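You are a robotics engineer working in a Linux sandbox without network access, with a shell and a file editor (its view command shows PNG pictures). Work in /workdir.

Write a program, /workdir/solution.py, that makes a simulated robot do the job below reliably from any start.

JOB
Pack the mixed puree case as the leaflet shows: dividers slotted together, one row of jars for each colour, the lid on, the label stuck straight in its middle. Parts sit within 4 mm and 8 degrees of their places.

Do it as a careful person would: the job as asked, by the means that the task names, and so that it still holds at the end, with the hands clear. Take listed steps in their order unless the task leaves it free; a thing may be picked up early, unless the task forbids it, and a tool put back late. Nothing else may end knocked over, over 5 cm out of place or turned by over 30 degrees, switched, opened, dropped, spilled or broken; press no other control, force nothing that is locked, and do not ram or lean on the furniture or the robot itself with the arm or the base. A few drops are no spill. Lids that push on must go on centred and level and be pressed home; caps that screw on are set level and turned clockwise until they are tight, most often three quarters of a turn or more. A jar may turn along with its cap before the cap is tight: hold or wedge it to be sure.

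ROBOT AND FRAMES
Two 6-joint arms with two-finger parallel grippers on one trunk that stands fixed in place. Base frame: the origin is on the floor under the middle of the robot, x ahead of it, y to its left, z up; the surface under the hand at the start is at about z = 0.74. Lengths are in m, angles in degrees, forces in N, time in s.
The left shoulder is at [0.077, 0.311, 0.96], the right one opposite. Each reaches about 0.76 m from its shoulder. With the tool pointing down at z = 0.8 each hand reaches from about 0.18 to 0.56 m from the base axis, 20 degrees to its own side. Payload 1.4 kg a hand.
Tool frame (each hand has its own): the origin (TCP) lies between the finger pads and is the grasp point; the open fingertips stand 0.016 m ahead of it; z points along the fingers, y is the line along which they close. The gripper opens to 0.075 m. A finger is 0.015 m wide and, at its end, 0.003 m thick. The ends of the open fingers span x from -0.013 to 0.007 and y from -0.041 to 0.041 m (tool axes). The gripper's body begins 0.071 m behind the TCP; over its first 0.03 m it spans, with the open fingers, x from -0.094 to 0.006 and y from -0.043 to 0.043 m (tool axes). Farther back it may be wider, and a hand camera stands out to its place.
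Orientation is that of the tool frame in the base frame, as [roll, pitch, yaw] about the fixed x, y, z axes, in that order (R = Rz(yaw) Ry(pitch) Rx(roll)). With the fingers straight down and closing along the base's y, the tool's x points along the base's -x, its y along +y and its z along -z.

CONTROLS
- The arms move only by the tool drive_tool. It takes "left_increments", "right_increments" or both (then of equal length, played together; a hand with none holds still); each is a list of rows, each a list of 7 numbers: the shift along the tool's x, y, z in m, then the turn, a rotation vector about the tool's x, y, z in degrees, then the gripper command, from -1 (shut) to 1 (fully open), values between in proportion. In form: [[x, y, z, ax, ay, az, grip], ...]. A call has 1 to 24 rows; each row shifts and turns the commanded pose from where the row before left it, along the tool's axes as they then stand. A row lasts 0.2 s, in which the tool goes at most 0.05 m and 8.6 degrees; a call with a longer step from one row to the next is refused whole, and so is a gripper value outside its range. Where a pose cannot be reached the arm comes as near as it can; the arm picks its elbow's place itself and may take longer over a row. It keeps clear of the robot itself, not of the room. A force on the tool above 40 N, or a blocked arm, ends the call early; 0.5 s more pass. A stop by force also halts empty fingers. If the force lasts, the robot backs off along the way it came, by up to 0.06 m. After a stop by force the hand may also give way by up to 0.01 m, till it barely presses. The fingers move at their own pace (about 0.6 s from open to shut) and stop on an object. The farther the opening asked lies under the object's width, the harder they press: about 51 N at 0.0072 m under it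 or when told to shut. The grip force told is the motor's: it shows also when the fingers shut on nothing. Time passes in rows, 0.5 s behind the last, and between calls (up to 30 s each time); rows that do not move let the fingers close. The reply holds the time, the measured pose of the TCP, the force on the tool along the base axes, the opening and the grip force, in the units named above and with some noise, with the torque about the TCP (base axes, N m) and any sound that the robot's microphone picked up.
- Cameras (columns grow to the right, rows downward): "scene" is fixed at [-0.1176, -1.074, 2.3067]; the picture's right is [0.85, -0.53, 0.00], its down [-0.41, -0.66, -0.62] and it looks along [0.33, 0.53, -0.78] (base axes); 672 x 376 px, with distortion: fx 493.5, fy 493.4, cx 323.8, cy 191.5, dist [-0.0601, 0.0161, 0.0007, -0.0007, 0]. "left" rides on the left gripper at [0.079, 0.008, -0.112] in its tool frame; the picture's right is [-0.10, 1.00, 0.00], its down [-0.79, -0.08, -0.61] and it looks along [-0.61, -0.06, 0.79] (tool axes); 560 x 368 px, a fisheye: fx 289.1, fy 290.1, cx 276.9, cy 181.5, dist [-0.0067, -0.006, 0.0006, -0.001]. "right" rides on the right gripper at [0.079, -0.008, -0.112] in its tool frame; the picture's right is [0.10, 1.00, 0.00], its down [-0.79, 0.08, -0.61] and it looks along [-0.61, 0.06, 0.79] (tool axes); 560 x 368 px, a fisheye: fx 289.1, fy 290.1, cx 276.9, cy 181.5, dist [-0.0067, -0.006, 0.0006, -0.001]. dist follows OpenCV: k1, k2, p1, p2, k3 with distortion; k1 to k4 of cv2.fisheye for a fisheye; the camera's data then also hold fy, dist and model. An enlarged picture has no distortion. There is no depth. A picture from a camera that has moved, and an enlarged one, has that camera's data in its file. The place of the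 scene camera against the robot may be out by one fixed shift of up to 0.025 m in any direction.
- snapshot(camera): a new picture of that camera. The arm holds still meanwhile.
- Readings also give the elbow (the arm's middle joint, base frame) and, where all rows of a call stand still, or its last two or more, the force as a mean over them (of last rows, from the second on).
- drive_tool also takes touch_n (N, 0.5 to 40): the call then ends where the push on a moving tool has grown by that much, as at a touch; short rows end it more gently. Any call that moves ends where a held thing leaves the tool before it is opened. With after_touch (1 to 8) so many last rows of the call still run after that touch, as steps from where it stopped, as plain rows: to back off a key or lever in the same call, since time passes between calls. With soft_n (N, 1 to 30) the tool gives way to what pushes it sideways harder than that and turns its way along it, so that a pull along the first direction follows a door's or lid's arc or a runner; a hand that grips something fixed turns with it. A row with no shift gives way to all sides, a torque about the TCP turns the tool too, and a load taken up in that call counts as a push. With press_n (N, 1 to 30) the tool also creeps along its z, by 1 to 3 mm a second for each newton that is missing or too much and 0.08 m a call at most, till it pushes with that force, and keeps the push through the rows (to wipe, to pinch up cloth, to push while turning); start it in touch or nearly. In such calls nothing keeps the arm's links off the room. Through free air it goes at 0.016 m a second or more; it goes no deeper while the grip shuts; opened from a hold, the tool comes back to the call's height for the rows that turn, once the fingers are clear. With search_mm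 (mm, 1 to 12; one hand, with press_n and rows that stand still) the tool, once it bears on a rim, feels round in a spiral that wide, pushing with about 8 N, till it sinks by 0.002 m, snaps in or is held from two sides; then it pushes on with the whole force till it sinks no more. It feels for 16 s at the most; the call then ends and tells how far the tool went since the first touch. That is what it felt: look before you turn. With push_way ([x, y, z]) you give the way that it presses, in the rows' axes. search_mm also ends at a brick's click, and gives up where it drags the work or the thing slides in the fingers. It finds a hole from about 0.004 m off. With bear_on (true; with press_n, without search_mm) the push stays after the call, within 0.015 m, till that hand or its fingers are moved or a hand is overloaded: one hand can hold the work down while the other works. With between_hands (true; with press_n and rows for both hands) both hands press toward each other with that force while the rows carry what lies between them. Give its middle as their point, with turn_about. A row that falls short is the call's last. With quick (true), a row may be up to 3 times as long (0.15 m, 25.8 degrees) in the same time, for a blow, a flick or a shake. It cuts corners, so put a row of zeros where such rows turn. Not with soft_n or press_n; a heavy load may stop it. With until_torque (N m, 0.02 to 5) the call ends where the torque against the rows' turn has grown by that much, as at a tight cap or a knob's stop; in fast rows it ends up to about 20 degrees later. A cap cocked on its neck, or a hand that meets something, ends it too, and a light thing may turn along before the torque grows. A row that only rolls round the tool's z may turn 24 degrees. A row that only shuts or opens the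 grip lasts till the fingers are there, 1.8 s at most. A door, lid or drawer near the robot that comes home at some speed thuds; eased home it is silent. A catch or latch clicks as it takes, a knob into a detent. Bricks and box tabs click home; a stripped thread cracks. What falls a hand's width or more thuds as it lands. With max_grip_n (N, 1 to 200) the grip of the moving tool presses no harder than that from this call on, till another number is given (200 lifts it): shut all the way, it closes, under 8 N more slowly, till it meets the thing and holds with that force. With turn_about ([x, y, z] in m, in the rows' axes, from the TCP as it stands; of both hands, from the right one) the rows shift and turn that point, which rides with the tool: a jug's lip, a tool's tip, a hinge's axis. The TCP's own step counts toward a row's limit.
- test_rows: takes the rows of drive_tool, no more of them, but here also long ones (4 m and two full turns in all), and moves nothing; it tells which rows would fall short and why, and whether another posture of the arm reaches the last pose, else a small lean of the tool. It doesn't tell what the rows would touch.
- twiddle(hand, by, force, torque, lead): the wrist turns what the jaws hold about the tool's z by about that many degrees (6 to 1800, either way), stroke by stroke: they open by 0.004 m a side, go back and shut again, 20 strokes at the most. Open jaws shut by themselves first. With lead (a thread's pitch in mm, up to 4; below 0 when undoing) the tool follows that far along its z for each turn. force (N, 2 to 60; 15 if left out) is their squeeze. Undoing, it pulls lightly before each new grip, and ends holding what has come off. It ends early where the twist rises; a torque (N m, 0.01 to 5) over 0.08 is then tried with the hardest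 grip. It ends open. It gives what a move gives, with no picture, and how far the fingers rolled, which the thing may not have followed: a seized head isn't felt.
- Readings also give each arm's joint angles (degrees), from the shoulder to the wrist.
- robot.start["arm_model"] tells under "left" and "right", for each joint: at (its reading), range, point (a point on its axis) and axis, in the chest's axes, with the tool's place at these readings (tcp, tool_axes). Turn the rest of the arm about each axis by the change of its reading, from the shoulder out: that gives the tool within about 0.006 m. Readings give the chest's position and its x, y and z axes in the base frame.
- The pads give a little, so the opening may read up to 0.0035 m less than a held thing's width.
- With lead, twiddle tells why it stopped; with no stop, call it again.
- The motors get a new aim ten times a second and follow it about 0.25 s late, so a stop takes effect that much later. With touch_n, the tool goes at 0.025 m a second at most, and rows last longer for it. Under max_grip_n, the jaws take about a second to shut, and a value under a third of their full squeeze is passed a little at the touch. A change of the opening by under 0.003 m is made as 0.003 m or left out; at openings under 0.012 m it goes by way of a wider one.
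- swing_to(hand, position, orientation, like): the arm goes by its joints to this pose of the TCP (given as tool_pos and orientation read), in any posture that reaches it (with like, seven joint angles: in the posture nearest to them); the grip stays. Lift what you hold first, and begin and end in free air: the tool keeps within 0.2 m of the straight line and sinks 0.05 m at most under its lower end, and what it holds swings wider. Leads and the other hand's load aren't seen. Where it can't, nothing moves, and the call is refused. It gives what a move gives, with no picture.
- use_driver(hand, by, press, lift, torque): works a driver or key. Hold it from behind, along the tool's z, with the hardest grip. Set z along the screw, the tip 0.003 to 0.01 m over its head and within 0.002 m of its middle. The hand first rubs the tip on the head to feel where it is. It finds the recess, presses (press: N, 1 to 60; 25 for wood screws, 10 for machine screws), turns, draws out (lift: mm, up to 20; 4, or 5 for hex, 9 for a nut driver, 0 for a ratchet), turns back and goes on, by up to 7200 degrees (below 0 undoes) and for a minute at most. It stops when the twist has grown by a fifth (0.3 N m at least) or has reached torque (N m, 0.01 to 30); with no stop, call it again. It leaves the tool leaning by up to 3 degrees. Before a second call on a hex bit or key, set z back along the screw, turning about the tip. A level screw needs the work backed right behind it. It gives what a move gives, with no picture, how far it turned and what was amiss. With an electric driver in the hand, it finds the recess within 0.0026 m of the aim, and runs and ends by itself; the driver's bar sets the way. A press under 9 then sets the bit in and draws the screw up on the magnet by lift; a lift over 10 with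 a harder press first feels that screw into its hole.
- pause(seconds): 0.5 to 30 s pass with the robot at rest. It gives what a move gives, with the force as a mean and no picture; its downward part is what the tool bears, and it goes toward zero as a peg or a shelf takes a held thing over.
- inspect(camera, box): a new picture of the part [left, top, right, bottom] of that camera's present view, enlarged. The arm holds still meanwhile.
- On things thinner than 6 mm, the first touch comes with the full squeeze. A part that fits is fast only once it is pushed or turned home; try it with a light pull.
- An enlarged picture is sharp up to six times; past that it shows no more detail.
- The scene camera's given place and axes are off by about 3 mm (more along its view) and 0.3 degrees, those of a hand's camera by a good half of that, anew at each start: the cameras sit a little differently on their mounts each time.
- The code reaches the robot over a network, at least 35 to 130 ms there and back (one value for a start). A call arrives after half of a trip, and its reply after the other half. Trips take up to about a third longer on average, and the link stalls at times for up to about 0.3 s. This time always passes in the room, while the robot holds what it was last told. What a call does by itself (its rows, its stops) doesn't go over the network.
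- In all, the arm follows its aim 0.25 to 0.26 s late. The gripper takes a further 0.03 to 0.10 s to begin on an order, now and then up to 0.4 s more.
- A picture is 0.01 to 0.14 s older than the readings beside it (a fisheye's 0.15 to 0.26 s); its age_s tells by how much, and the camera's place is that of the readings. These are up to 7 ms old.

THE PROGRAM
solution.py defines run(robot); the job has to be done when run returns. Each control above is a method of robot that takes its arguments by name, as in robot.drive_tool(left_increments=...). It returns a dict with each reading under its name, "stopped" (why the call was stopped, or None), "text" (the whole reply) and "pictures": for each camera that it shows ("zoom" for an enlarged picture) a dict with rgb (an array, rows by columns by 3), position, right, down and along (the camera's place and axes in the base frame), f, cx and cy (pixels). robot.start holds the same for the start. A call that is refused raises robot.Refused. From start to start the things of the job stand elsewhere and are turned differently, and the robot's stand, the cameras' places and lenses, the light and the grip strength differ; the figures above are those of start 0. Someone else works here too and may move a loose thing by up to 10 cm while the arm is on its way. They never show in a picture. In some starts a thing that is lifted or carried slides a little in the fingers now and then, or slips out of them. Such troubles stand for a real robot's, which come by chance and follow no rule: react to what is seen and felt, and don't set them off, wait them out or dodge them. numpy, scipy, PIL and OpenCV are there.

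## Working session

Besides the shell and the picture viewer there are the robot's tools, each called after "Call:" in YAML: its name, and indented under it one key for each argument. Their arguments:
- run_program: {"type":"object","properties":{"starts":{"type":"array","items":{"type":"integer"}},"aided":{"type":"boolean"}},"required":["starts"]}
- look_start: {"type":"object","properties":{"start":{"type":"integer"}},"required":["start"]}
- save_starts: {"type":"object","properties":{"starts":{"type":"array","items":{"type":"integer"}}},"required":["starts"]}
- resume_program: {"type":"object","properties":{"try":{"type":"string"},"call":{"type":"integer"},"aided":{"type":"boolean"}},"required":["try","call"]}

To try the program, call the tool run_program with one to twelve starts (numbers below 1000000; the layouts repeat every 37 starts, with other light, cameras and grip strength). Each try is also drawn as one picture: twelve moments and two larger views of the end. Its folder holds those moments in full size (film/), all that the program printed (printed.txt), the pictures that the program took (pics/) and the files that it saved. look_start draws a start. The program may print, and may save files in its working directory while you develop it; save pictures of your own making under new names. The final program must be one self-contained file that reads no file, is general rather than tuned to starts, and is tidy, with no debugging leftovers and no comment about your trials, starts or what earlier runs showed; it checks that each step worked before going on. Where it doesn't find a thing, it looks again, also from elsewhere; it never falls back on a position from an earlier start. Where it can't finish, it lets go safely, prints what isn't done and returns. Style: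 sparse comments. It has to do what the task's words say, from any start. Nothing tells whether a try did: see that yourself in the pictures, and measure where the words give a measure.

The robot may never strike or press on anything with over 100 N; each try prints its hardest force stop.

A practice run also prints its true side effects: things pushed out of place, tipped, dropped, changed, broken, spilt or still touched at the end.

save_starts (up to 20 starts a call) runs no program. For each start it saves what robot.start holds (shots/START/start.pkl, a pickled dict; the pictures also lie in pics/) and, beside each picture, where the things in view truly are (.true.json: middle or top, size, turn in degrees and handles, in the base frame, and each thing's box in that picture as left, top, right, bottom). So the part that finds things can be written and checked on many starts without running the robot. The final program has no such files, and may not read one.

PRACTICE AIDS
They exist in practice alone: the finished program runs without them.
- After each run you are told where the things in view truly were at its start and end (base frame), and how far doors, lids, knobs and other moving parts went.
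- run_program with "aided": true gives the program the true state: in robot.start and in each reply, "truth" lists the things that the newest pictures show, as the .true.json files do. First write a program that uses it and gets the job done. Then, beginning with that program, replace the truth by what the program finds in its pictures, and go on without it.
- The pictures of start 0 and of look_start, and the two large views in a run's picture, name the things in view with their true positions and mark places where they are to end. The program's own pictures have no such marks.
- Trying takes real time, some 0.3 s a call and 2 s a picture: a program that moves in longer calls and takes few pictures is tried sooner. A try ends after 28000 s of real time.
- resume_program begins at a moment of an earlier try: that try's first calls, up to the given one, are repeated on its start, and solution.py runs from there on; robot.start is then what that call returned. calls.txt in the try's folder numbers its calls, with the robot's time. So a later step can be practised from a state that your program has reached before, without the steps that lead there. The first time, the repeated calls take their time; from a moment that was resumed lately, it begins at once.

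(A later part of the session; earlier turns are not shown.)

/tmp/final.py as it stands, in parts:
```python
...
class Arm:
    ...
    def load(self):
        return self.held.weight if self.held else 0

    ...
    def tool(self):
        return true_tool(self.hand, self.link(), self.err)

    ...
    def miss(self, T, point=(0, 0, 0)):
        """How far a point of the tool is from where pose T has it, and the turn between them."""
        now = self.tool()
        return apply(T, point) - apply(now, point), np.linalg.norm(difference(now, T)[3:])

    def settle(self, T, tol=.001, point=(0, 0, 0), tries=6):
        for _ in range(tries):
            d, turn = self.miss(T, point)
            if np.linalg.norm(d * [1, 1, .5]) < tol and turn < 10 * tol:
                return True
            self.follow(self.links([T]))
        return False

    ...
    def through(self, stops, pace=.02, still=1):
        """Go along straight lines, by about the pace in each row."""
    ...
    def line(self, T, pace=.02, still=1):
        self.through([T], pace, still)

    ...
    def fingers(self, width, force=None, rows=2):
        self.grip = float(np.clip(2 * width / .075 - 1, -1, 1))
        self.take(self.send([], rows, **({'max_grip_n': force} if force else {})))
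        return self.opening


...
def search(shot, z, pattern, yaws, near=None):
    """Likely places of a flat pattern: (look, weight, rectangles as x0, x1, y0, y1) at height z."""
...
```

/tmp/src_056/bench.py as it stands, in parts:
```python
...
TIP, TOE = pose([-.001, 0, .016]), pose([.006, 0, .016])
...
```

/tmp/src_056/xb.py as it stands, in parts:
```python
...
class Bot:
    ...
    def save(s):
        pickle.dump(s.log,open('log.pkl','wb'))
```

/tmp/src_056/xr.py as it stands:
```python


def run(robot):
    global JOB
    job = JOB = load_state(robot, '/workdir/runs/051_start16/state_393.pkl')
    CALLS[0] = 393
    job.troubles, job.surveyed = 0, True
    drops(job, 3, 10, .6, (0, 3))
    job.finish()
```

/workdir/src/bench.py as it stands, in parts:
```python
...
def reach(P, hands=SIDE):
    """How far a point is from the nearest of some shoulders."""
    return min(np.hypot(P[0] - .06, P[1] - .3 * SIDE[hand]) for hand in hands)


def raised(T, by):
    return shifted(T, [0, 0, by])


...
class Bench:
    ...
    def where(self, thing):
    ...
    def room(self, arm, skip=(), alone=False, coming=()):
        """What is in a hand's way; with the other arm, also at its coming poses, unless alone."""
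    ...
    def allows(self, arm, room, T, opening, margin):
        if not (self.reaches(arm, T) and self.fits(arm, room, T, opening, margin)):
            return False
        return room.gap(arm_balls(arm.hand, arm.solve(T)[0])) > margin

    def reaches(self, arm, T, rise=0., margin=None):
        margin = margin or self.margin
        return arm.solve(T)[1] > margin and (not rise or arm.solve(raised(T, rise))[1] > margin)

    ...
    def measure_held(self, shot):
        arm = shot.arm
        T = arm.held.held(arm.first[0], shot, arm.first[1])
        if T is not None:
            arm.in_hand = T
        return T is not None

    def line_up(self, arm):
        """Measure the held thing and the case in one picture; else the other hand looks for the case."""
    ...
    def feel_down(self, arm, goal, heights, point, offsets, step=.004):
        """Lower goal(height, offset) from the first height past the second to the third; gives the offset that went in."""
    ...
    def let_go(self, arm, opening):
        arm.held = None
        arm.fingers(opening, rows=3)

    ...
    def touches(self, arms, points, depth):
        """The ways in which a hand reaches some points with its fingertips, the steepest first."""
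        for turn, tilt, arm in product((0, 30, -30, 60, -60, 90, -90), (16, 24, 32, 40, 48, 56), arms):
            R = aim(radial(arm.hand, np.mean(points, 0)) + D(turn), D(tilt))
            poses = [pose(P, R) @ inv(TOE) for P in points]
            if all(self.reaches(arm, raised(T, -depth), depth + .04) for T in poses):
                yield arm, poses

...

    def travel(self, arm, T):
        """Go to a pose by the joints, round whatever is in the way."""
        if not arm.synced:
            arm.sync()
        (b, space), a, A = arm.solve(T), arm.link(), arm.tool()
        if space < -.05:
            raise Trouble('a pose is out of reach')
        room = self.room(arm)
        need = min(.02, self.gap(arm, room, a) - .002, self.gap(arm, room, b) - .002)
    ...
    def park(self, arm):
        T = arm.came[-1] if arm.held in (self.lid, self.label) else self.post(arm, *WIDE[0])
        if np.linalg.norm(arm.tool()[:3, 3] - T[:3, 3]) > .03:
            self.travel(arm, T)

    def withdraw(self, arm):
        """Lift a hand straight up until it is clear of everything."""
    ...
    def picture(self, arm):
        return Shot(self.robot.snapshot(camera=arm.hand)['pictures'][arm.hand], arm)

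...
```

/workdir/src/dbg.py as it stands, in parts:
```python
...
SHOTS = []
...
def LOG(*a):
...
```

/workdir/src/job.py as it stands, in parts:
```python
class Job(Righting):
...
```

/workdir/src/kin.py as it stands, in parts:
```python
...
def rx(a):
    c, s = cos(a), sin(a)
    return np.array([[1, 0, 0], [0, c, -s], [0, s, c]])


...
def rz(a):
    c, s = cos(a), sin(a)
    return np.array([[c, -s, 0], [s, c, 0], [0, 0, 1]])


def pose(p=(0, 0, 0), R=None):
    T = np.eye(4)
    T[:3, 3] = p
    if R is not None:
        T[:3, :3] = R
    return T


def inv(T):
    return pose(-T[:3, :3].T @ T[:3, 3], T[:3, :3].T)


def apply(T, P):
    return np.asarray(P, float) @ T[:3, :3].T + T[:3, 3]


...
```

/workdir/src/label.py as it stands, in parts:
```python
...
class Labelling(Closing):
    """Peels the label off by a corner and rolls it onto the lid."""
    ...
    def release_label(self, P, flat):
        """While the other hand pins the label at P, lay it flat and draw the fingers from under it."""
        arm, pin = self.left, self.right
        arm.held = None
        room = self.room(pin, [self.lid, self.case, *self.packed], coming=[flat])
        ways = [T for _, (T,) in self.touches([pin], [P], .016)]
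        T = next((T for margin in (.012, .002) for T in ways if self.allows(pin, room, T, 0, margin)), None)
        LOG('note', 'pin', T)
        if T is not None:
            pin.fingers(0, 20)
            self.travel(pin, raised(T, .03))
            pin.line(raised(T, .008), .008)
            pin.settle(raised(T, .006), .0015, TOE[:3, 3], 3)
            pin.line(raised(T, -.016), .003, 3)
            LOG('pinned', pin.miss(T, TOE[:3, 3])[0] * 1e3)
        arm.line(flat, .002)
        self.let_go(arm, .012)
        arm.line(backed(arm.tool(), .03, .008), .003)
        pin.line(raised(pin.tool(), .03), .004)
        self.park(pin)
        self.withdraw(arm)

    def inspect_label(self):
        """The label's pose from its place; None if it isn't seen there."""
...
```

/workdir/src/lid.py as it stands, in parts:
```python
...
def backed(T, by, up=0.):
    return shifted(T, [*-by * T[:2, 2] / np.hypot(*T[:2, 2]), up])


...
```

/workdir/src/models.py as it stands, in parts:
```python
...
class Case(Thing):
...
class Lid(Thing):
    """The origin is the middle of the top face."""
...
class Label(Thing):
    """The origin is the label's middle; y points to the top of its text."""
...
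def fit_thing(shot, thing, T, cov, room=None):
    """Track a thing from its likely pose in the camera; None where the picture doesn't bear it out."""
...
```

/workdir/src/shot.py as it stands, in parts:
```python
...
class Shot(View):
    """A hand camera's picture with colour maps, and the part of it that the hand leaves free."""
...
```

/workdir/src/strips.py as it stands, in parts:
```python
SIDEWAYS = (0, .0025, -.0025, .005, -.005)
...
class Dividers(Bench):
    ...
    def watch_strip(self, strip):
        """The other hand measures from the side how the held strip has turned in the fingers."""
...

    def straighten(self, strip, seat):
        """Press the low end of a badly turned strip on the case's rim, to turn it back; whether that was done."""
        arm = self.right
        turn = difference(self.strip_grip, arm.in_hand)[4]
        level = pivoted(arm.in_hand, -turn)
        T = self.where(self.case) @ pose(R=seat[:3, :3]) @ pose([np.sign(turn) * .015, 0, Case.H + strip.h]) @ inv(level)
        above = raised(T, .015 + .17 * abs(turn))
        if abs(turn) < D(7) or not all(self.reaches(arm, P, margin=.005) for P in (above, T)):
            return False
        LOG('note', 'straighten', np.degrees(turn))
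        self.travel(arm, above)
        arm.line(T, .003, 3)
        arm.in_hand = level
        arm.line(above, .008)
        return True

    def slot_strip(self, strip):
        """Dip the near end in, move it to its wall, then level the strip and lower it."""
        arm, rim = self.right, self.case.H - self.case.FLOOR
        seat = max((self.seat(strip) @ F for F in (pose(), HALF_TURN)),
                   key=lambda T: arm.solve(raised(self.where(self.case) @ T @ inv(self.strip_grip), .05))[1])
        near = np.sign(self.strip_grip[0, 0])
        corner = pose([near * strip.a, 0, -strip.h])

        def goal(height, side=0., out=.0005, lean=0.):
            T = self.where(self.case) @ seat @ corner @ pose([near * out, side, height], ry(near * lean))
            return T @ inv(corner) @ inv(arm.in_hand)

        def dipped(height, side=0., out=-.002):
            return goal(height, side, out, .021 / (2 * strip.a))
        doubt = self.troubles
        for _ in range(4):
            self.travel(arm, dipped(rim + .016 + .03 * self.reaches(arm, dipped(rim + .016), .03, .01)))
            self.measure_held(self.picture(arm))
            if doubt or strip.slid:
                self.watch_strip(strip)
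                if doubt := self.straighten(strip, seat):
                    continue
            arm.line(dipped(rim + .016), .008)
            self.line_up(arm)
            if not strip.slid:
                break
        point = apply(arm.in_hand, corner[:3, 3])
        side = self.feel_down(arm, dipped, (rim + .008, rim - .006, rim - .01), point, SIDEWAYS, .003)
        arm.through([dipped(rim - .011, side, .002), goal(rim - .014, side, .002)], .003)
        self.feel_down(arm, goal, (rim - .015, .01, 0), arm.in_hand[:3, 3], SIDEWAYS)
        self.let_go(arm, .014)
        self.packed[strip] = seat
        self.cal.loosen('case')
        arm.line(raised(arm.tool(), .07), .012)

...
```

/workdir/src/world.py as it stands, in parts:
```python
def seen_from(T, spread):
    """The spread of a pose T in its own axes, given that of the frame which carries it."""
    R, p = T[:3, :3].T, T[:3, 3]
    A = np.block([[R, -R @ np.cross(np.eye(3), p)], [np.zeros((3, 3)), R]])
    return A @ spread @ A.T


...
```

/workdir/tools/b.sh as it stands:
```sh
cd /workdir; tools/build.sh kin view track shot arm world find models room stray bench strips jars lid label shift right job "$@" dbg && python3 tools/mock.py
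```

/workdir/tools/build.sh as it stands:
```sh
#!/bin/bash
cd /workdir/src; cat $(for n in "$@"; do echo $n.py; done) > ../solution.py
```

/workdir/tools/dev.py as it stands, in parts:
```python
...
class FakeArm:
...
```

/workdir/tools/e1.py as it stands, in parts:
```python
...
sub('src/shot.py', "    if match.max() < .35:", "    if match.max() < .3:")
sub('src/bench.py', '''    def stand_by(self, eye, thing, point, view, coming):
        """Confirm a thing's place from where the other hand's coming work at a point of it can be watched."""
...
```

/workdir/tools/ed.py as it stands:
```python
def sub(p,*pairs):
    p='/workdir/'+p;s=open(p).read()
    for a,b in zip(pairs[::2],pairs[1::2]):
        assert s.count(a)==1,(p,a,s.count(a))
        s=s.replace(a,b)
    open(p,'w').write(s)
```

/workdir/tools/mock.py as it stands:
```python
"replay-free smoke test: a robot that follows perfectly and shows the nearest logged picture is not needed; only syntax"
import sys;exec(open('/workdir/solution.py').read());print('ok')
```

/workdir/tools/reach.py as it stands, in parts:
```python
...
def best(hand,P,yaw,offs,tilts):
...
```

```bash
cd /workdir/tools; cat > /tmp/e.py <<'EOF'
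from ed import sub
import re
s=open('/workdir/src/strips.py').read()
a=s.index('    def straighten(');b=s.index('    def slot_strip(')
s=s[:a]+'''    def draw_out(self):
        """Pull a caught strip out while the other hand holds the case down by its rim."""
        arm, other, T = self.right, self.left, raised(self.right.tool(), .05)
        rim = [[s * x, t * y, Case.H] for x, y in ((.1165, .06), (.085, .086), (.028, .086)) for s in (1, -1) for t in (1, -1)]
        points = sorted(apply(self.where(self.case), rim), key=lambda P: reach(P, ['left']))
        self.pin(other, points[:6], .01, self.room(other, [self.case, *self.packed], coming=[T]))
        arm.line(T, .004)

'''+s[b:]
a=s.index('        doubt = self.troubles\n');b=s.index('        self.let_go(arm, .014)')
s=s[:a]+'''        for _ in range(4):
            self.travel(arm, dipped(rim + .016 + .03 * self.reaches(arm, dipped(rim + .016), .03, .01)))
            self.measure_held(self.picture(arm))
            if self.troubles or strip.slid:
                self.watch_strip(strip)
            arm.line(dipped(rim + .016), .008)
            self.line_up(arm)
            if not strip.slid:
                break
        point = apply(arm.in_hand, corner[:3, 3])
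        try:
            side = self.feel_down(arm, dipped, (rim + .008, rim - .006, rim - .01), point, SIDEWAYS, .003)
            arm.through([dipped(rim - .011, side, .002), goal(rim - .014, side, .002)], .003)
            self.feel_down(arm, goal, (rim - .015, .01, 0), arm.in_hand[:3, 3], SIDEWAYS)
        except Caught:
            self.draw_out()
            raise
'''+s[b:]
open('/workdir/src/strips.py','w').write(s)
sub('src/bench.py','''    def travel(self, arm, T):''','''    def pin(self, arm, points, depth, room):
        """Bear down with shut fingers on the first of some points that the hand gets to, if any."""
        ways = [T for P in points for _, (T,) in self.touches([arm], [P], depth)]
        T = next((T for margin in (.012, .002) for T in ways if self.allows(arm, room, T, 0, margin)), None)
        LOG('note', 'pin', T)
        if T is not None:
            arm.fingers(0, 20)
            self.travel(arm, raised(T, .03))
            arm.line(raised(T, .008), .008)
            arm.settle(raised(T, .006), .0015, TOE[:3, 3], 3)
            arm.line(raised(T, -depth), .003, 3)
            LOG('pinned', arm.miss(T, TOE[:3, 3])[0] * 1e3)

    def travel(self, arm, T):''')
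s=open('/workdir/src/label.py').read()
a=s.index('        room = self.room(pin, [self.lid');b=s.index('        arm.line(flat, .002)')
s=s[:a]+'''        self.pin(pin, [P], .016, self.room(pin, [self.lid, self.case, *self.packed], coming=[flat]))
'''+s[b:]
open('/workdir/src/label.py','w').write(s)
EOF
PYTHONPATH=. python /tmp/e.py; cd ..; grep -n strip_grip src/*.py; ls runs/069_start30/pics | tail -30; tail -n 130 runs/069_start30/calls.txt | cut -c1-100 | awk 'NR<=130' | tr '\n' ';' | cut -c1-5000
```

```text
src/strips.py:56:        self.strip_grip = arm.in_hand
src/strips.py:85:                   key=lambda T: arm.solve(raised(self.where(self.case) @ T @ inv(self.strip_grip), .05))[1])
src/strips.py:86:        near = np.sign(self.strip_grip[0, 0])
src/xq.py:22:    self.strip_grip = arm.in_hand = pivoted(arm.in_hand, -FORCED['turn'])
885_right.json
885_right.png
892_right.json
892_right.png
896_right.json
896_right.png
926_right.json
926_right.png
929_right.json
929_right.png
932_right.json
932_right.png
936_right.json
936_right.png
955_left.json
955_left.png
957_left.json
957_left.png
959_left.json
959_left.png
972_right.json
972_right.png
982_right.json
982_right.png
992_right.json
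992_right.png
996_left.json
996_left.png
998_left.json
998_left.png
926 1331.2 s drive_tool;927 1334.2 s drive_tool;928 1335.8 s drive_tool;929 1337.3 s drive_tool;930 1338.7 s drive_tool;931 1339.7 s drive_tool;932 1342.5 s drive_tool;933 1342.6 s snapshot;934 1347.2 s drive_tool;935 1348.2 s drive_tool;936 1351.8 s drive_tool;937 1351.8 s snapshot;938 1355.1 s drive_tool;939 1355.1 s snapshot;940 1356.7 s drive_tool;941 1362.1 s drive_tool;942 1364.7 s drive_tool;943 1364.8 s snapshot;944 1366.8 s drive_tool;945 1369.4 s drive_tool;946 1371.0 s drive_tool;947 1372.3 s drive_tool;948 1373.7 s drive_tool;949 1375.1 s drive_tool;950 1376.5 s drive_tool;951 1377.8 s drive_tool;952 1379.4 s drive_tool;953 1381.0 s drive_tool;954 1386.7 s drive_tool;955 1391.4 s drive_tool;956 1392.4 s drive_tool;957 1397.9 s drive_tool;958 1398.0 s snapshot;959 1399.0 s drive_tool;960 1399.1 s snapshot;961 1400.7 s drive_tool;962 1401.7 s drive_tool;963 1402.7 s drive_tool;964 1403.7 s drive_tool;965 1403.7 s snapshot;966 1405.1 s drive_tool;967 1406.1 s drive_tool;968 1407.1 s drive_tool;969 1407.1 s snapshot;970 1408.5 s drive_tool;971 1409.5 s drive_tool;972 1410.6 s drive_tool;973 1412.2 s drive_tool;974 1412.2 s snapshot;975 1414.0 s drive_tool;976 1414.1 s snapshot;977 1415.7 s drive_tool;978 1416.9 s drive_tool;979 1417.0 s snapshot;980 1418.0 s drive_tool;981 1419.0 s drive_tool;982 1419.1 s snapshot;983 1423.5 s drive_tool;984 1426.7 s drive_tool;985 1428.3 s drive_tool;986 1429.3 s drive_tool;987 1430.2 s drive_tool;988 1431.2 s drive_tool;989 1434.2 s drive_tool;990 1436.6 s drive_tool;991 1438.0 s drive_tool;992 1441.3 s drive_tool;993 1443.9 s drive_tool;994 1448.6 s drive_tool;995 1450.4 s drive_tool;996 1451.9 s drive_tool;997 1456.3 s drive_tool;998 1461.0 s drive_tool;999 1461.0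 s snapshot;1000 1465.5 s drive_tool;1001 1468.5 s drive_tool;1002 1470.1 s drive_tool;1003 1472.5 s drive_tool;1004 1474.0 s drive_tool;1005 1475.6 s drive_tool;1006 1478.4 s drive_tool;1007 1480.0 s drive_tool;1008 1481.8 s drive_tool;1009 1484.6 s drive_tool;1010 1486.2 s drive_tool;1011 1487.7 s drive_tool;1012 1490.6 s drive_tool;1013 1492.1 s drive_tool;1014 1494.3 s drive_tool;1015 1497.1 s drive_tool;1016 1498.7 s drive_tool;1017 1500.3 s drive_tool;1018 1503.0 s drive_tool;1019 1504.6 s drive_tool;1020 1506.8 s drive_tool;1021 1509.5 s drive_tool;1022 1511.1 s drive_tool;1023 1513.8 s drive_tool;1024 1516.6 s drive_tool;1025 1518.2 s drive_tool;1026 1521.0 s drive_tool;1027 1523.8 s drive_tool;1028 1525.3 s drive_tool;1029 1527.9 s drive_tool;1030 1530.7 s drive_tool;1031 1532.3 s drive_tool;1032 1534.5 s drive_tool;1033 1537.2 s drive_tool;1034 1538.8 s drive_tool;1035 1540.4 s drive_tool;1036 1543.0 s drive_tool;1037 1544.5 s drive_tool;1038 1547.5 s drive_tool;1039 1550.3 s drive_tool;1040 1551.9 s drive_tool;1041 1554.5 s drive_tool;1042 1557.5 s drive_tool;1043 1559.1 s drive_tool;1044 1562.2 s drive_tool;1045 1565.0 s drive_tool;1046 1566.6 s drive_tool;1047 1569.2 s drive_tool;1048 1572.0 s drive_tool;1049 1573.5 s drive_tool;1050 1575.1 s drive_tool;1051 1576.7 s drive_tool;1052 1577.7 s drive_tool;1053 1580.7 s drive_tool;1054 1580.8 s snapshot;1055 1585.4 s drive_tool;
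```

```bash
cd /workdir; for s in 30 34 36; do ls runs/069_start$s/pics | grep png | sort -n | tail -14 | tr '\n' ' '; echo; done; cat tools/t_label.py | head -40; cat tools/lab.sh; cat tools/t_pin.py | head -40
```

```text
992_right.png 996_left.png 998_left.png 1003_left.png 1018_right.png 1020_right.png 1025_right.png 1029_right.png 1034_right.png 1036_right.png 1039_right.png 1042_right.png 1060_right.png 1116_right.png 
901_right.png 905_left.png 907_left.png 911_left.png 930_right.png 932_right.png 939_right.png 941_right.png 950_right.png 952_right.png 955_right.png 957_right.png 974_right.png 1033_right.png 
1120_left.png 1122_left.png 1126_left.png 1146_right.png 1148_right.png 1153_right.png 1161_right.png 1172_right.png 1175_right.png 1178_right.png 1184_right.png 1190_right.png 1208_right.png 1265_right.png 
from dev import *
g=load('kin','view','track','shot','arm','world','find','models','room');globals().update(g)
class logged:
    def __init__(s,path): s.L=pickle.load(open(path if '/' in path else f'/workdir/runs/{path}/log.pkl','rb'))['log']
    def __len__(s): return len(s.L)
    def __getitem__(s,k):
        if isinstance(k,slice): return (s[i] for i in range(*k.indices(len(s.L))))
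        e=s.L[k];a=FakeArm(e['hand'],e['mount']);a.opening=e['opening'];a.q=e['link'].copy();a.err=e['err'][:18]
        if len(e['err'])>18: a.q+=e['err'][18:]*(a.q-[0,.4,1.4,1.,1.57,0])
        t=Shot(e['pic'],a);t.e=e;return t
def top(s,c,z,half=.08,res=.0004):
    x,y=np.meshgrid(np.arange(half,-half,-res),np.arange(half,-half,-res),indexing='ij')
    P=np.stack([x+c[0],y+c[1],0*x+z],-1);v,seen=s.at(s.raw.astype(np.float32),P);return v*(.3+.7*seen[...,None])
if __name__=='__main__':
    ims=[]
    import re
    for st in (3,0,13):
        S=logged(f'/workdir/runs/015_start{st}/log.pkl')
        c=[float(v) for v in re.search(r'label \S+ \((\S+) (\S+)',open(f'/workdir/runs/015_start{st}/log.txt').read()).groups()]
        print(st,len(S),c)
        ims+=[top(s,c,.815,.08,.0006) for s in S[-4:]]
    grid(ims,4)
#!/bin/bash
grep -vE " (cap|spot|sink|state|peel|press|check|hover|outlook) " /workdir/runs/$1/log.txt | sed -E 's/sight n[0-9]+\/[0-9]+ odd[0-9.]+ d\[[^]]*\] \[[^]]*\]/sight/; s/odd[0-9.]+ d\[[^]]*\] \[[^]]*\]//' | cut -c1-120 | tail -${2:-8}
from dev import *
import re,glob,sys
g=load('kin');globals().update(g)
for f in sorted(sum([glob.glob('/workdir/runs/%s*/log.txt'%p) for p in sys.argv[1:]],[])):
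    L=open(f).read().splitlines()
    i=[k for k,l in enumerate(L) if 'note pin (' in l]
    if not i: continue
    i=i[-1]
    num=lambda s:[float(x) for x in re.findall(r'-?\d+\.?\d*',s)]
    before=num([l for l in L[:i] if ' sight ' in l][-1].split('(')[-1]);after=num([l for l in L[i:] if ' laid ' in l][0].split('laid')[1])
    lay=num([l for l in L[:i] if ' lay ' in l][-1].split('lay')[1]);hov=num([l for l in L[:i] if ' hover ' in l][-1].split('hover')[1]);n=sum(' lay ' in l for l in L)
    plan=[num(l.split(')')[-1]) for l in L if 'label plan' in l]
    print(f.split('/')[-2],'n',n,'droop %.0f fix %.1f %.1f miss %.1f %.1f %.1f tilt %.1f'%(hov[0],lay[1],lay[2],*lay[4:7],before[3]),'shift %.1f %.1f'%((after[0]-before[0]-.038*np.radians(after[5]))*1e3,(after[1]+.038-before[1])*1e3),'final %.1f %.1f'%(after[0]*1e3,after[1]*1e3),plan[-1:] and plan[-1][:2])
```

```bash
cd /workdir; python - <<'EOF'
from PIL import Image, ImageDraw
rows=[('30',[1029,1036,1039,1042,1060,1116]),('34',[941,952,955,957,974,1033]),('36',[1161,1178,1184,1190,1208,1265])]
W,H=280,220
M=Image.new('RGB',(W*6,H*3))
for r,(s,ks) in enumerate(rows):
    for c,k in enumerate(ks):
        im=Image.open(f'runs/069_start{s}/pics/{k}_right.png').convert('RGB').crop((140,30,420,250))
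        ImageDraw.Draw(im).text((4,4),f'{s}:{k}',fill=(255,255,0));M.paste(im,(c*W,r*H))
M.save('/tmp/m.png')
EOF
cd tools; python t_pin.py 064 066 068 070 | cut -c1-150
```

```text
064_start57 n 6 droop 7 fix 1.2 1.7 miss 0.1 0.2 -0.2 tilt -6.5 shift 0.6 -3.2 final 0.4 0.0 [-1.0, -8.0]
064_start58 n 4 droop 8 fix 0.1 1.0 miss -0.4 0.2 -0.3 tilt -6.0 shift -0.2 -3.5 final 0.5 -1.2 [-1.0, -8.0]
064_start59 n 3 droop 8 fix 1.4 1.2 miss 0.4 -0.1 -0.2 tilt -7.5 shift 0.2 -3.3 final 0.4 -0.9 [-1.0, -8.0]
064_start60 n 4 droop 7 fix 0.6 0.3 miss -0.2 -0.1 0.1 tilt -6.5 shift 1.3 -1.8 final 0.9 0.5 [-1.0, -8.0]
064_start86 n 4 droop 7 fix -0.6 -1.0 miss 0.3 -0.2 -0.6 tilt -6.2 shift 0.8 -3.8 final 0.2 -0.6 [-1.0, -32.0]
064_start87 n 4 droop 8 fix -0.1 0.2 miss 0.0 -0.2 0.9 tilt -6.1 shift -0.2 -2.4 final -0.6 0.6 [-1.0, -24.0]
064_start88 n 3 droop 5 fix -0.4 -0.1 miss -0.8 -0.4 -0.3 tilt -6.1 shift 2.2 -1.7 final 2.0 0.8 [-1.0, -8.0]
064_start89 n 7 droop 8 fix -0.2 0.4 miss -0.2 0.2 -0.5 tilt -7.0 shift 2.5 -1.6 final 3.1 0.1 [-1.0, -8.0]
064_start90 n 5 droop 8 fix 1.4 0.5 miss 0.2 -0.3 -0.2 tilt -6.9 shift -0.3 -2.1 final -0.5 0.2 [-1.0, -8.0]Traceback (most recent call last):
  File "/workdir/tools/t_pin.py", line 10, in <module>
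    before=num([l for l in L[:i] if ' sight ' in l][-1].split('(')[-1]);after=num([l for l in L[i:] if ' laid ' in l][0].split('laid')[1])
                                                                                  ~~~~~~~~~~~~~~~~~~~~~~~~~~~~~~~~~~~^^^
IndexError: list index out of range
```

View /tmp/m.png

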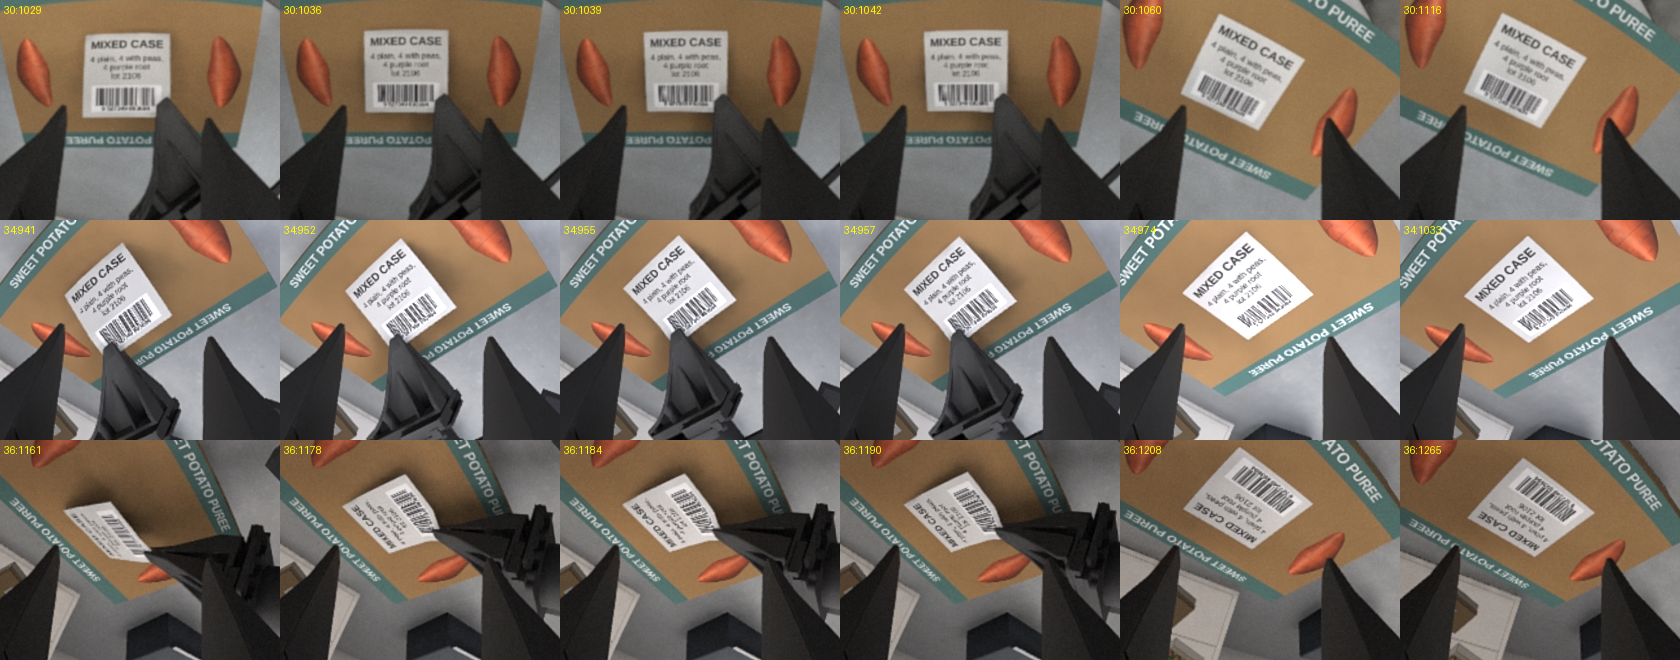

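```bash
cd /workdir/tools; cat dev.py | head -70; cat ../src/view.py; cat ../runs/069_start30/pics/1042_right.json; ls ../runs/069_start30; python t_pin.py 068 070 | cut -c1-150
```

```text
import sys,pickle,json,glob
import numpy as np,cv2
from PIL import Image
np.set_printoptions(precision=3,suppress=True,linewidth=200)
def load(*names):
    g={'LOG':lambda *a:None}
    exec(''.join(open(f'/workdir/src/{n}.py').read() for n in names),g)
    return g
def grid(ims,cols,out='/tmp/m.png',scale=1):
    ims=[cv2.resize(i,None,fx=scale,fy=scale,interpolation=cv2.INTER_AREA if scale<1 else cv2.INTER_CUBIC) if scale!=1 else i for i in ims]
    ims=[np.dstack([i]*3) if i.ndim==2 else i for i in ims]
    h=max(i.shape[0] for i in ims);w=max(i.shape[1] for i in ims)
    W=np.zeros((h*((len(ims)+cols-1)//cols),w*cols,3),np.uint8)
    for k,i in enumerate(ims): W[k//cols*h:k//cols*h+i.shape[0],k%cols*w:k%cols*w+i.shape[1]]=np.clip(i,0,255)
    Image.fromarray(W).save(out)
def dots(im,uv,col=(255,0,255),s=1):
    for u,v in np.asarray(uv).reshape(-1,2):
        u=int(round((u+.5)*s-.5));v=int(round((v+.5)*s-.5))
        if 0<=u<im.shape[1] and 0<=v<im.shape[0]: im[v:v+2,u:u+2]=col
    return im
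class FakeArm:
    def __init__(s,hand,mount): s.hand,s.mount,s.err,s.q,s.play,s.opening=hand,mount,np.zeros(18),np.zeros(6),np.zeros(6),.075
    def link(s): return s.q
    def tool(s):
        T=np.eye(4);T[2,3]=50;return T
    @property
    def partner(s):
        p=FakeArm('left' if s.hand=='right' else 'right',None);p.q=np.array([2.5 if p.hand=='left' else -2.5,0,1.5,1.5,1.5,0]);return p
    def moved_to(s,q): pass
    told_mount=np.eye(4)
def shots(g,path):
    L=pickle.load(open(path,'rb'));arms={};out=[]
    for e in L['log']:
        a=arms.setdefault(e['hand'],FakeArm(e['hand'],e['mount']));a.opening=e['opening'];a.q=e['link']
        s=g['Shot'](e['pic'],a);s.tag=e['tag'];out.append(s)
    return arms,out,L.get('truth')


class View:
    """A picture with its lens; points are given in the camera's frame."""

    def __init__(self, pic):
        self.raw = np.asarray(pic['rgb'])
        self.h, self.w = self.raw.shape[:2]
        self.f = np.array([pic['f'], pic.get('fy', pic['f'])], float)
        self.c = np.array([pic['cx'], pic['cy']], float)
        self.model = pic.get('model')
        self.k = np.asarray(pic.get('dist', [0] * 5), float)
        u, _, vt = np.linalg.svd(np.c_[pic['right'], pic['down'], pic['along']])
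        self.told = pose(pic['position'], u @ vt)

    def project(self, P):
        P = np.asarray(P, float)
        k = self.k
        if self.model == 'fisheye':
            r = np.hypot(P[..., 0], P[..., 1]) + 1e-12
            t = np.minimum(np.arctan2(r, P[..., 2]), 1.7)
            t2 = t * t
            xy = P[..., :2] * (t * (1 + t2 * (k[0] + t2 * (k[1] + t2 * (k[2] + t2 * k[3])))) / r)[..., None]
        else:
            xy = P[..., :2] / np.maximum(P[..., 2:], 1e-3)
            if self.model == 'radial':
                x, y = xy[..., 0], xy[..., 1]
                r2 = np.minimum(x * x + y * y, 2)
                g = 1 + r2 * (k[0] + r2 * (k[1] + r2 * k[4]))
                xy = np.stack([x * g + 2 * k[2] * x * y + k[3] * (r2 + 2 * x * x),
                               y * g + 2 * k[3] * x * y + k[2] * (r2 + 2 * y * y)], -1)
        return xy * self.f + self.c
{"position": [0.2241, -0.0322, 1.0726], "right": [-0.3799, 0.9249, -0.0182], "down": [0.7106, 0.3043, 0.6344], "along": [0.5924, 0.228, -0.7727], "f": 289.1, "cx": 276.9, "cy": 181.5, "fy": 290.1, "dist": [-0.0067, -0.006, 0.0006, -0.001], "model": "fisheye", "age_s": 0.154}calls.txt
film
film.png
pics
printed.txt
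solution.py
068_start100 n 3 droop 7 fix 1.0 0.2 miss -0.1 -0.4 0.1 tilt -6.2 shift 1.0 -2.4 final 1.5 0.3 [1.0, 8.0]
068_start116 n 5 droop 7 fix 0.3 1.8 miss -0.3 0.5 0.3 tilt -6.7 shift -0.2 -2.0 final 0.1 -0.1 [-1.0, -16.0]
068_start117 n 5 droop 6 fix 0.2 -1.4 miss 0.0 -0.5 0.3 tilt -7.3 shift -0.5 -1.2 final -0.2 2.3 [-1.0, -8.0]
068_start118 n 3 droop 4 fix -0.1 1.2 miss 0.0 -0.1 -0.6 tilt -5.9 shift -0.8 -1.5 final -1.0 1.5 [-1.0, -0.0]
068_start119 n 4 droop 5 fix -0.4 1.0 miss 0.5 -0.3 -1.3 tilt -6.0 shift -0.1 -3.0 final -0.1 -0.6 [-1.0, 8.0]
068_start120 n 3 droop 6 fix 1.2 0.9 miss 0.2 -0.2 0.7 tilt -6.4 shift -0.1 -0.9 final 0.3 1.7 [-1.0, -0.0]
068_start121 n 4 droop 6 fix -0.3 -1.4 miss -0.4 -0.3 0.4 tilt -6.6 shift -0.4 -3.3 final -0.0 -1.1 [-1.0, -24.0]
068_start122 n 5 droop 7 fix 0.5 2.4 miss -0.2 -0.3 0.3 tilt -6.4 shift -1.8 -1.3 final -0.5 1.3 [-1.0, -16.0]
068_start123 n 5 droop 5 fix 0.2 -0.8 miss 0.1 -0.1 0.4 tilt -7.4 shift 0.4 -0.9 final 0.8 1.9 [-1.0, -16.0]
068_start95 n 3 droop 9 fix -0.1 1.6 miss -0.8 0.0 -0.4 tilt -6.3 shift 1.3 -3.3 final 1.8 -0.3 [-1.0, -8.0]
068_start97 n 5 droop 8 fix 1.0 1.0 miss -0.3 -0.3 0.1 tilt -6.2 shift 1.0 -2.3 final 1.2 0.4 [-1.0, -8.0]
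068_start98 n 5 droop 8 fix 0.3 -0.6 miss 0.2 0.4 -0.8 tilt -7.3 shift 2.0 -5.1 final 1.2 -2.9 [-1.0, -24.0]
070_start30 n 5 droop 8 fix 0.6 1.6 miss 0.3 0.7 1.3 tilt -6.1 shift -0.7 -2.2 final -0.4 0.4 [-1.0, -16.0]
070_start31 n 7 droop 7 fix 0.5 1.3 miss -0.1 -0.4 -1.0 tilt -6.8 shift 0.6 -1.6 final 0.7 1.3 [1.0, 8.0]
070_start34 n 4 droop 5 fix 0.4 0.7 miss -0.3 -0.5 0.5 tilt -6.4 shift -0.6 -3.0 final 0.0 0.1 [-1.0, -0.0]
```

```bash
cd /workdir/tools; cat > t_lab069.py <<'EOF'
from t_label import *
import glob,os,json
np.set_printoptions(precision=1,suppress=True)
def shot(path):
    pic=json.load(open(path+'.json'));pic['rgb']=np.array(Image.open(path+'.png').convert('RGB'))
    mount=pose([.079,-.008,-.112],np.c_[[.1,1,0],[-.79,.08,-.61],[-.61,.06,.79]]);u,_,vt=np.linalg.svd(mount[:3,:3]);mount[:3,:3]=u@vt
    a=FakeArm('right',mount);s=Shot(pic,a);s.camera=lambda:s.told;return s
for d in sorted(glob.glob('/workdir/runs/%s*'%sys.argv[1])):
    ks=sorted((int(os.path.basename(p).split('_')[0]),p[:-4]) for p in glob.glob(d+'/pics/*.png'))
    last=max(i for i,(k,p) in enumerate(ks) if p.endswith('left'));ks=ks[last+1:]
    if len(ks)<4: continue
    print(os.path.basename(d));L=None;turn=None
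    for i,(k,p) in list(enumerate(ks))[::-1][:6]:
        s=shot(p);lid=Lid();best=None
        for v,T in sorted(search(s,.818,lid.pattern,np.radians(lid.yaws),None),key=lambda f:-f[0])[:4]+([(0,L)] if L is not None else []):
            T=pose([*T[:2,3],.818],T[:3,:3])
            if L is not None and T[:3,0]@L[:3,0]<0: T=T@pose(R=rz(np.pi))
            f=fit_thing(s,lid,inv(s.told)@T,np.diag([.01,.01,.01,.05,.05,.05])**2)
            if f and (not best or f['count']>best['count']): best=f
        if not best: print('  ',k,'no lid');continue
        L=s.told@best['T'];out=[]
        if i>=len(ks)-2:
            f=fit_thing(s,Label(),best['T'],np.diag([.005,.005,.001,.03,.03,.08])**2);M=inv(best['T'])@f['T']
            print('  ',k,'lid %d'%best['count'],'flat',M[:3,3]*1e3,'yaw %.1f'%np.degrees(np.arctan2(M[1,0],M[0,0])),'share %.2f'%f['share'],'base',(L[:3,:3]@M[:3,3])[:2]*1e3)
        else:
            far=np.array([0,.038,0]);fs=[]
            for F in (pose(),pose(R=rz(np.pi))):
                f=fit_thing(s,Label(.0127),best['T']@F@pose(far,rx(-np.radians(5.5)))@pose(-far),seen_from(pose(-far),np.diag([.005,.004,.0003,.15,.01,.04])**2))
                if f:
                    M=inv(best['T']@F)@f['T'];fs.append('F%d far %s tilt %.1f yaw %.1f share %.2f'%(F[0,0],(apply(M,far)-rz(np.arctan2(M[1,0],M[0,0]))@far)*1e3,np.degrees(np.arcsin(M[2,1])),np.degrees(np.arctan2(M[1,0],M[0,0])),f['share']))
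            print('  ',k,'lid %d'%best['count'],' | '.join(fs))
EOF
python t_lab069.py 069_start3[046]
```

```text
069_start30
   1116 lid 140 flat [-2.8 -2.2  0.7] yaw 0.6 share 1.00 base [ 3.1 -1.8]
   1060 lid 138 flat [-2.8 -2.2  0.8] yaw 0.6 share 1.00 base [ 3.1 -1.7]
   1042 lid 155 F1 far [-0.6  2.5 -0.2] tilt -6.0 yaw 0.0 share 0.81 | F-1 far [ 4.6  7.5 -0.7] tilt -5.7 yaw -0.0 share 0.68
   1039 lid 154 F1 far [-0.6  1.9 -0.2] tilt -6.1 yaw -0.1 share 0.81 | F-1 far [ 4.6  7.4 -0.7] tilt -6.0 yaw 0.4 share 0.54
   1036 lid 154 F1 far [ 0.1  3.3 -0.3] tilt -5.9 yaw -0.2 share 0.81 | F-1 far [ 4.   8.8 -0.8] tilt -5.7 yaw -0.2 share 0.62
   1034 lid 154 F1 far [-0.8 -0.1  0. ] tilt -5.8 yaw -0.2 share 0.81
069_start34
   1033 lid 147 flat [1.6 2.5 0.6] yaw 1.8 share 1.00 base [1.7 2.5]
   974 lid 145 flat [1.6 2.6 0.6] yaw 1.9 share 1.00 base [1.7 2.6]
   957 lid 139 F1 far [ 3.6  6.9 -0.6] tilt -6.1 yaw 0.5 share 0.68 | F-1 far [-0.1  3.1 -0.3] tilt -6.6 yaw 0.9 share 0.86
   955 lid 138 F1 far [ 3.4  5.6 -0.5] tilt -6.0 yaw 0.6 share 0.73 | F-1 far [ 0.4  4.2 -0.4] tilt -6.3 yaw 0.9 share 0.86
   952 lid 139 F-1 far [-0.8  1.2 -0.1] tilt -6.5 yaw 0.9 share 0.84
   950 lid 139 F1 far [ 0.4 10.4 -1. ] tilt -5.7 yaw 0.4 share 0.62 | F-1 far [ 0.6  3.  -0.3] tilt -6.1 yaw 1.1 share 0.81
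069_start36
   1265 no lid
   1208 no lid
   1190 no lid
   1184 no lid
   1178 no lid
   1175 no lid
```

```bash
cd /workdir; cat tools/t_pin2.py; cat tools/res.sh; cat src/xp.py src/xr.py; grep -E " (pin|pinned|lay|sight|laid|note pin) " runs/068_start98/log.txt | tail -12 | cut -c1-170
```

```text
from dev import *
import re,glob,sys
g=load('kin');globals().update(g)
R=[]
num=lambda s:[float(x) for x in re.findall(r'-?\d+\.?\d*',s)]
for f in sorted(sum([glob.glob('/workdir/runs/%s*/log.txt'%p) for p in sys.argv[1:]],[])):
    L=open(f).read().splitlines()
    i=[k for k,l in enumerate(L) if 'note pin (' in l]
    if not i or not any(' laid ' in l for l in L[i[-1]:]): continue
    i=i[-1]
    before=num([l for l in L[:i] if ' sight ' in l][-1].split('(')[-1]);after=num([l for l in L[i:] if ' laid ' in l][0].split('laid')[1])
    pin=num(L[i].split('pin')[1]);pinned=num([l for l in L[i:] if 'pinned' in l][0].split('pinned')[1])
    plan=[num(l.split(')')[-1]) for l in L if 'label plan' in l][-1]
    P=pickle.load(open(f.replace('log.txt','log.pkl'),'rb'))['log']
    k=int(L[i][1:].split('/')[0]);W=P[k-1]['held']['left'][1];yaw=np.arctan2(W[1,0],W[0,0])
    rad=np.arctan2(pin[1]+.3,pin[0]-.06)-yaw; head=np.radians(pin[5])+np.pi-yaw
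    m=rz(-yaw)@pinned
    s=[(after[0]-before[0]-.038*np.radians(after[5]))*1e3,(after[1]+.038-before[1])*1e3]
    R.append([*s,after[5]-before[5],np.degrees((rad+np.pi)%(2*np.pi)-np.pi),np.degrees((head+np.pi)%(2*np.pi)-np.pi),*m,plan[0],plan[1],plan[2],np.hypot(pin[1]+.3,pin[0]-.06)*1e3,after[0]*1e3,after[1]*1e3])
R=np.array(R);np.set_printoptions(precision=1)
print('sx sy dyaw rad head mx my mz side turn roll r fx fy');print(R[np.argsort(R[:,0])])
np.set_printoptions(precision=2);print(np.corrcoef(R.T)[:3]);print(R.mean(0),R.std(0))
#!/bin/bash
# res.sh RUN CALL [python statements] : solution.py resumes from that saved state
cat > /workdir/src/xr.py <<EOF


def run(robot):
    global JOB
    job = JOB = load_state(robot, '/workdir/runs/$1/state_$2.pkl')
    CALLS[0] = $2
    job.troubles, job.surveyed = 0, True
    ${3:-print(job.work())}
    job.finish()
EOF
/workdir/tools/b.sh xt xr


def run(robot):
    job = Bench(robot)
    rng = np.random.default_rng(1)
    data = []
    def rows_for(arm, poses):
        out, at = [], arm.cmd
        for T in poses:
            d = difference(at, T); at = T
            out.append([*map(float, d[:3]), *map(float, np.degrees(d[3:])), 0.])
        return out
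    for arm in job.arms.values(): arm.sync()
    job.park(job.left)
    arm = job.right
    for k in range(260):
        if k < 160:
            q = D([rng.uniform(-20, 10), rng.uniform(25, 45), rng.uniform(100, 140), rng.uniform(-87, -40), 60, rng.choice([-1, 1]) * rng.uniform(55, 115)])
            s = rng.choice([-1, 1])
            Q = [np.r_[q[:4], D(90 + s * a), q[5]] for a in np.r_[20, np.linspace(44, 87, 22)]]
        else:
            q = D([0, rng.uniform(40, 55), rng.uniform(130, 145), rng.uniform(-85, -60), rng.uniform(25, 60), rng.choice([-1, 1]) * rng.uniform(75, 100)])
            Q = [np.r_[D(a), q[1:]] for a in np.r_[20, np.linspace(35, 77, 22)]]
        r = robot.test_rows(right_increments=rows_for(arm, [fk('right', q) for q in Q]))
        data.append(dict(Q=Q, text=r['text'], kind=k < 160))
    pickle.dump(data, open('data.pkl', 'wb'))


def run(robot):
    global JOB
    job = JOB = load_state(robot, '/workdir/runs/066_start113/state_920.pkl')
    CALLS[0] = 920
    job.troubles, job.surveyed = 0, True
    print(job.work())
    job.finish()
#188/1090 sight n120/120 odd0.2 n37/37 odd0.5 (-0.0008 0.0394 -0.0001|[-7.4  0.   0.4])
#188/1090 lay 11 [-0.3 -2.   0. ] [ 0.2 -0.9  0.2]
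#189/1096 sight n120/120 odd0.2 n37/37 odd0.9 (-0.0018 0.0412 -0.0003|[-7.3  0.   0.5])
#189/1096 lay 11 [-0.1 -0.4  0. ] [ 1.  -0.5  0.7]
#190/1098 sight n120/120 odd0.2 n37/37 odd0.7 (-0.0008 0.0402 -0.0002|[-7.3  0.   0.5])
#190/1098 lay 11 [ 0.3 -0.6  0. ] [ 0.2  0.4 -0.8]
#190/1098 note pin (0.3983 -0.1782 0.8345|[ 180.    16.  -130.3])
#190/1104 pinned [ 0.9 -1.2  0.4]
#191/1120 sight n137/137 odd1.0 n92/92 odd1.0 (0.0012 0.0351 0.0011|[ 0.6 -0.   0. ])
#191/1120 laid (0.0012 -0.0029 0.0007|[ 0.6 -0.   0. ])
#192/1175 sight n138/138 odd0.8 n92/92 odd0.9 (0.0012 0.0351 0.0010|[ 0.6 -0.   0. ])
#192/1175 laid (0.0012 -0.0029 0.0006|[ 0.6 -0.   0. ])
```

```bash
cd /workdir; cat > src/xl.py <<'EOF'


def next_step(self): return self.stick_label if self.closed else self.close_case
Job.next_step = next_step
Job.look_again = lambda self: None
def snap(self, tag):
    self.picture(self.right); SHOTS[-1]['tag'] = tag; SHOTS[-1]['turn'] = self.label_turn; SHOTS[-1]['left'] = self.left.tool()
def release_label(self, P, flat):
    arm, pin = self.left, self.right
    arm.held = None
    snap(self, 'before')
    room = self.room(pin, [self.lid, self.case, *self.packed], coming=[flat])
    ways = [T for _, (T,) in self.touches([pin], [P], .016)]
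    T = next((T for margin in (.012, .002) for T in ways if self.allows(pin, room, T, 0, margin)), None)
    LOG('note', 'pin', T)
    pin.fingers(0, 20)
    self.travel(pin, raised(T, .03))
    pin.line(raised(T, .008), .008)
    pin.settle(raised(T, .006), .0015, TOE[:3, 3], 3)
    snap(self, 'hover')
    pin.line(raised(T, -.016), .003, 3)
    LOG('pinned', pin.miss(T, TOE[:3, 3])[0] * 1e3)
    snap(self, 'pinned')
    arm.line(flat, .002)
    snap(self, 'flat')
    self.let_go(arm, .012)
    snap(self, 'open')
    arm.line(backed(arm.tool(), .03, .008), .003)
    snap(self, 'away')
    pin.line(raised(pin.tool(), .03), .004)
    snap(self, 'lifted')
    self.park(pin)
    self.withdraw(arm)
    self.inspect_label()
    raise SystemError('label done')
Labelling.release_label = release_label
EOF
tools/b.sh xl
```

```text
ok
```

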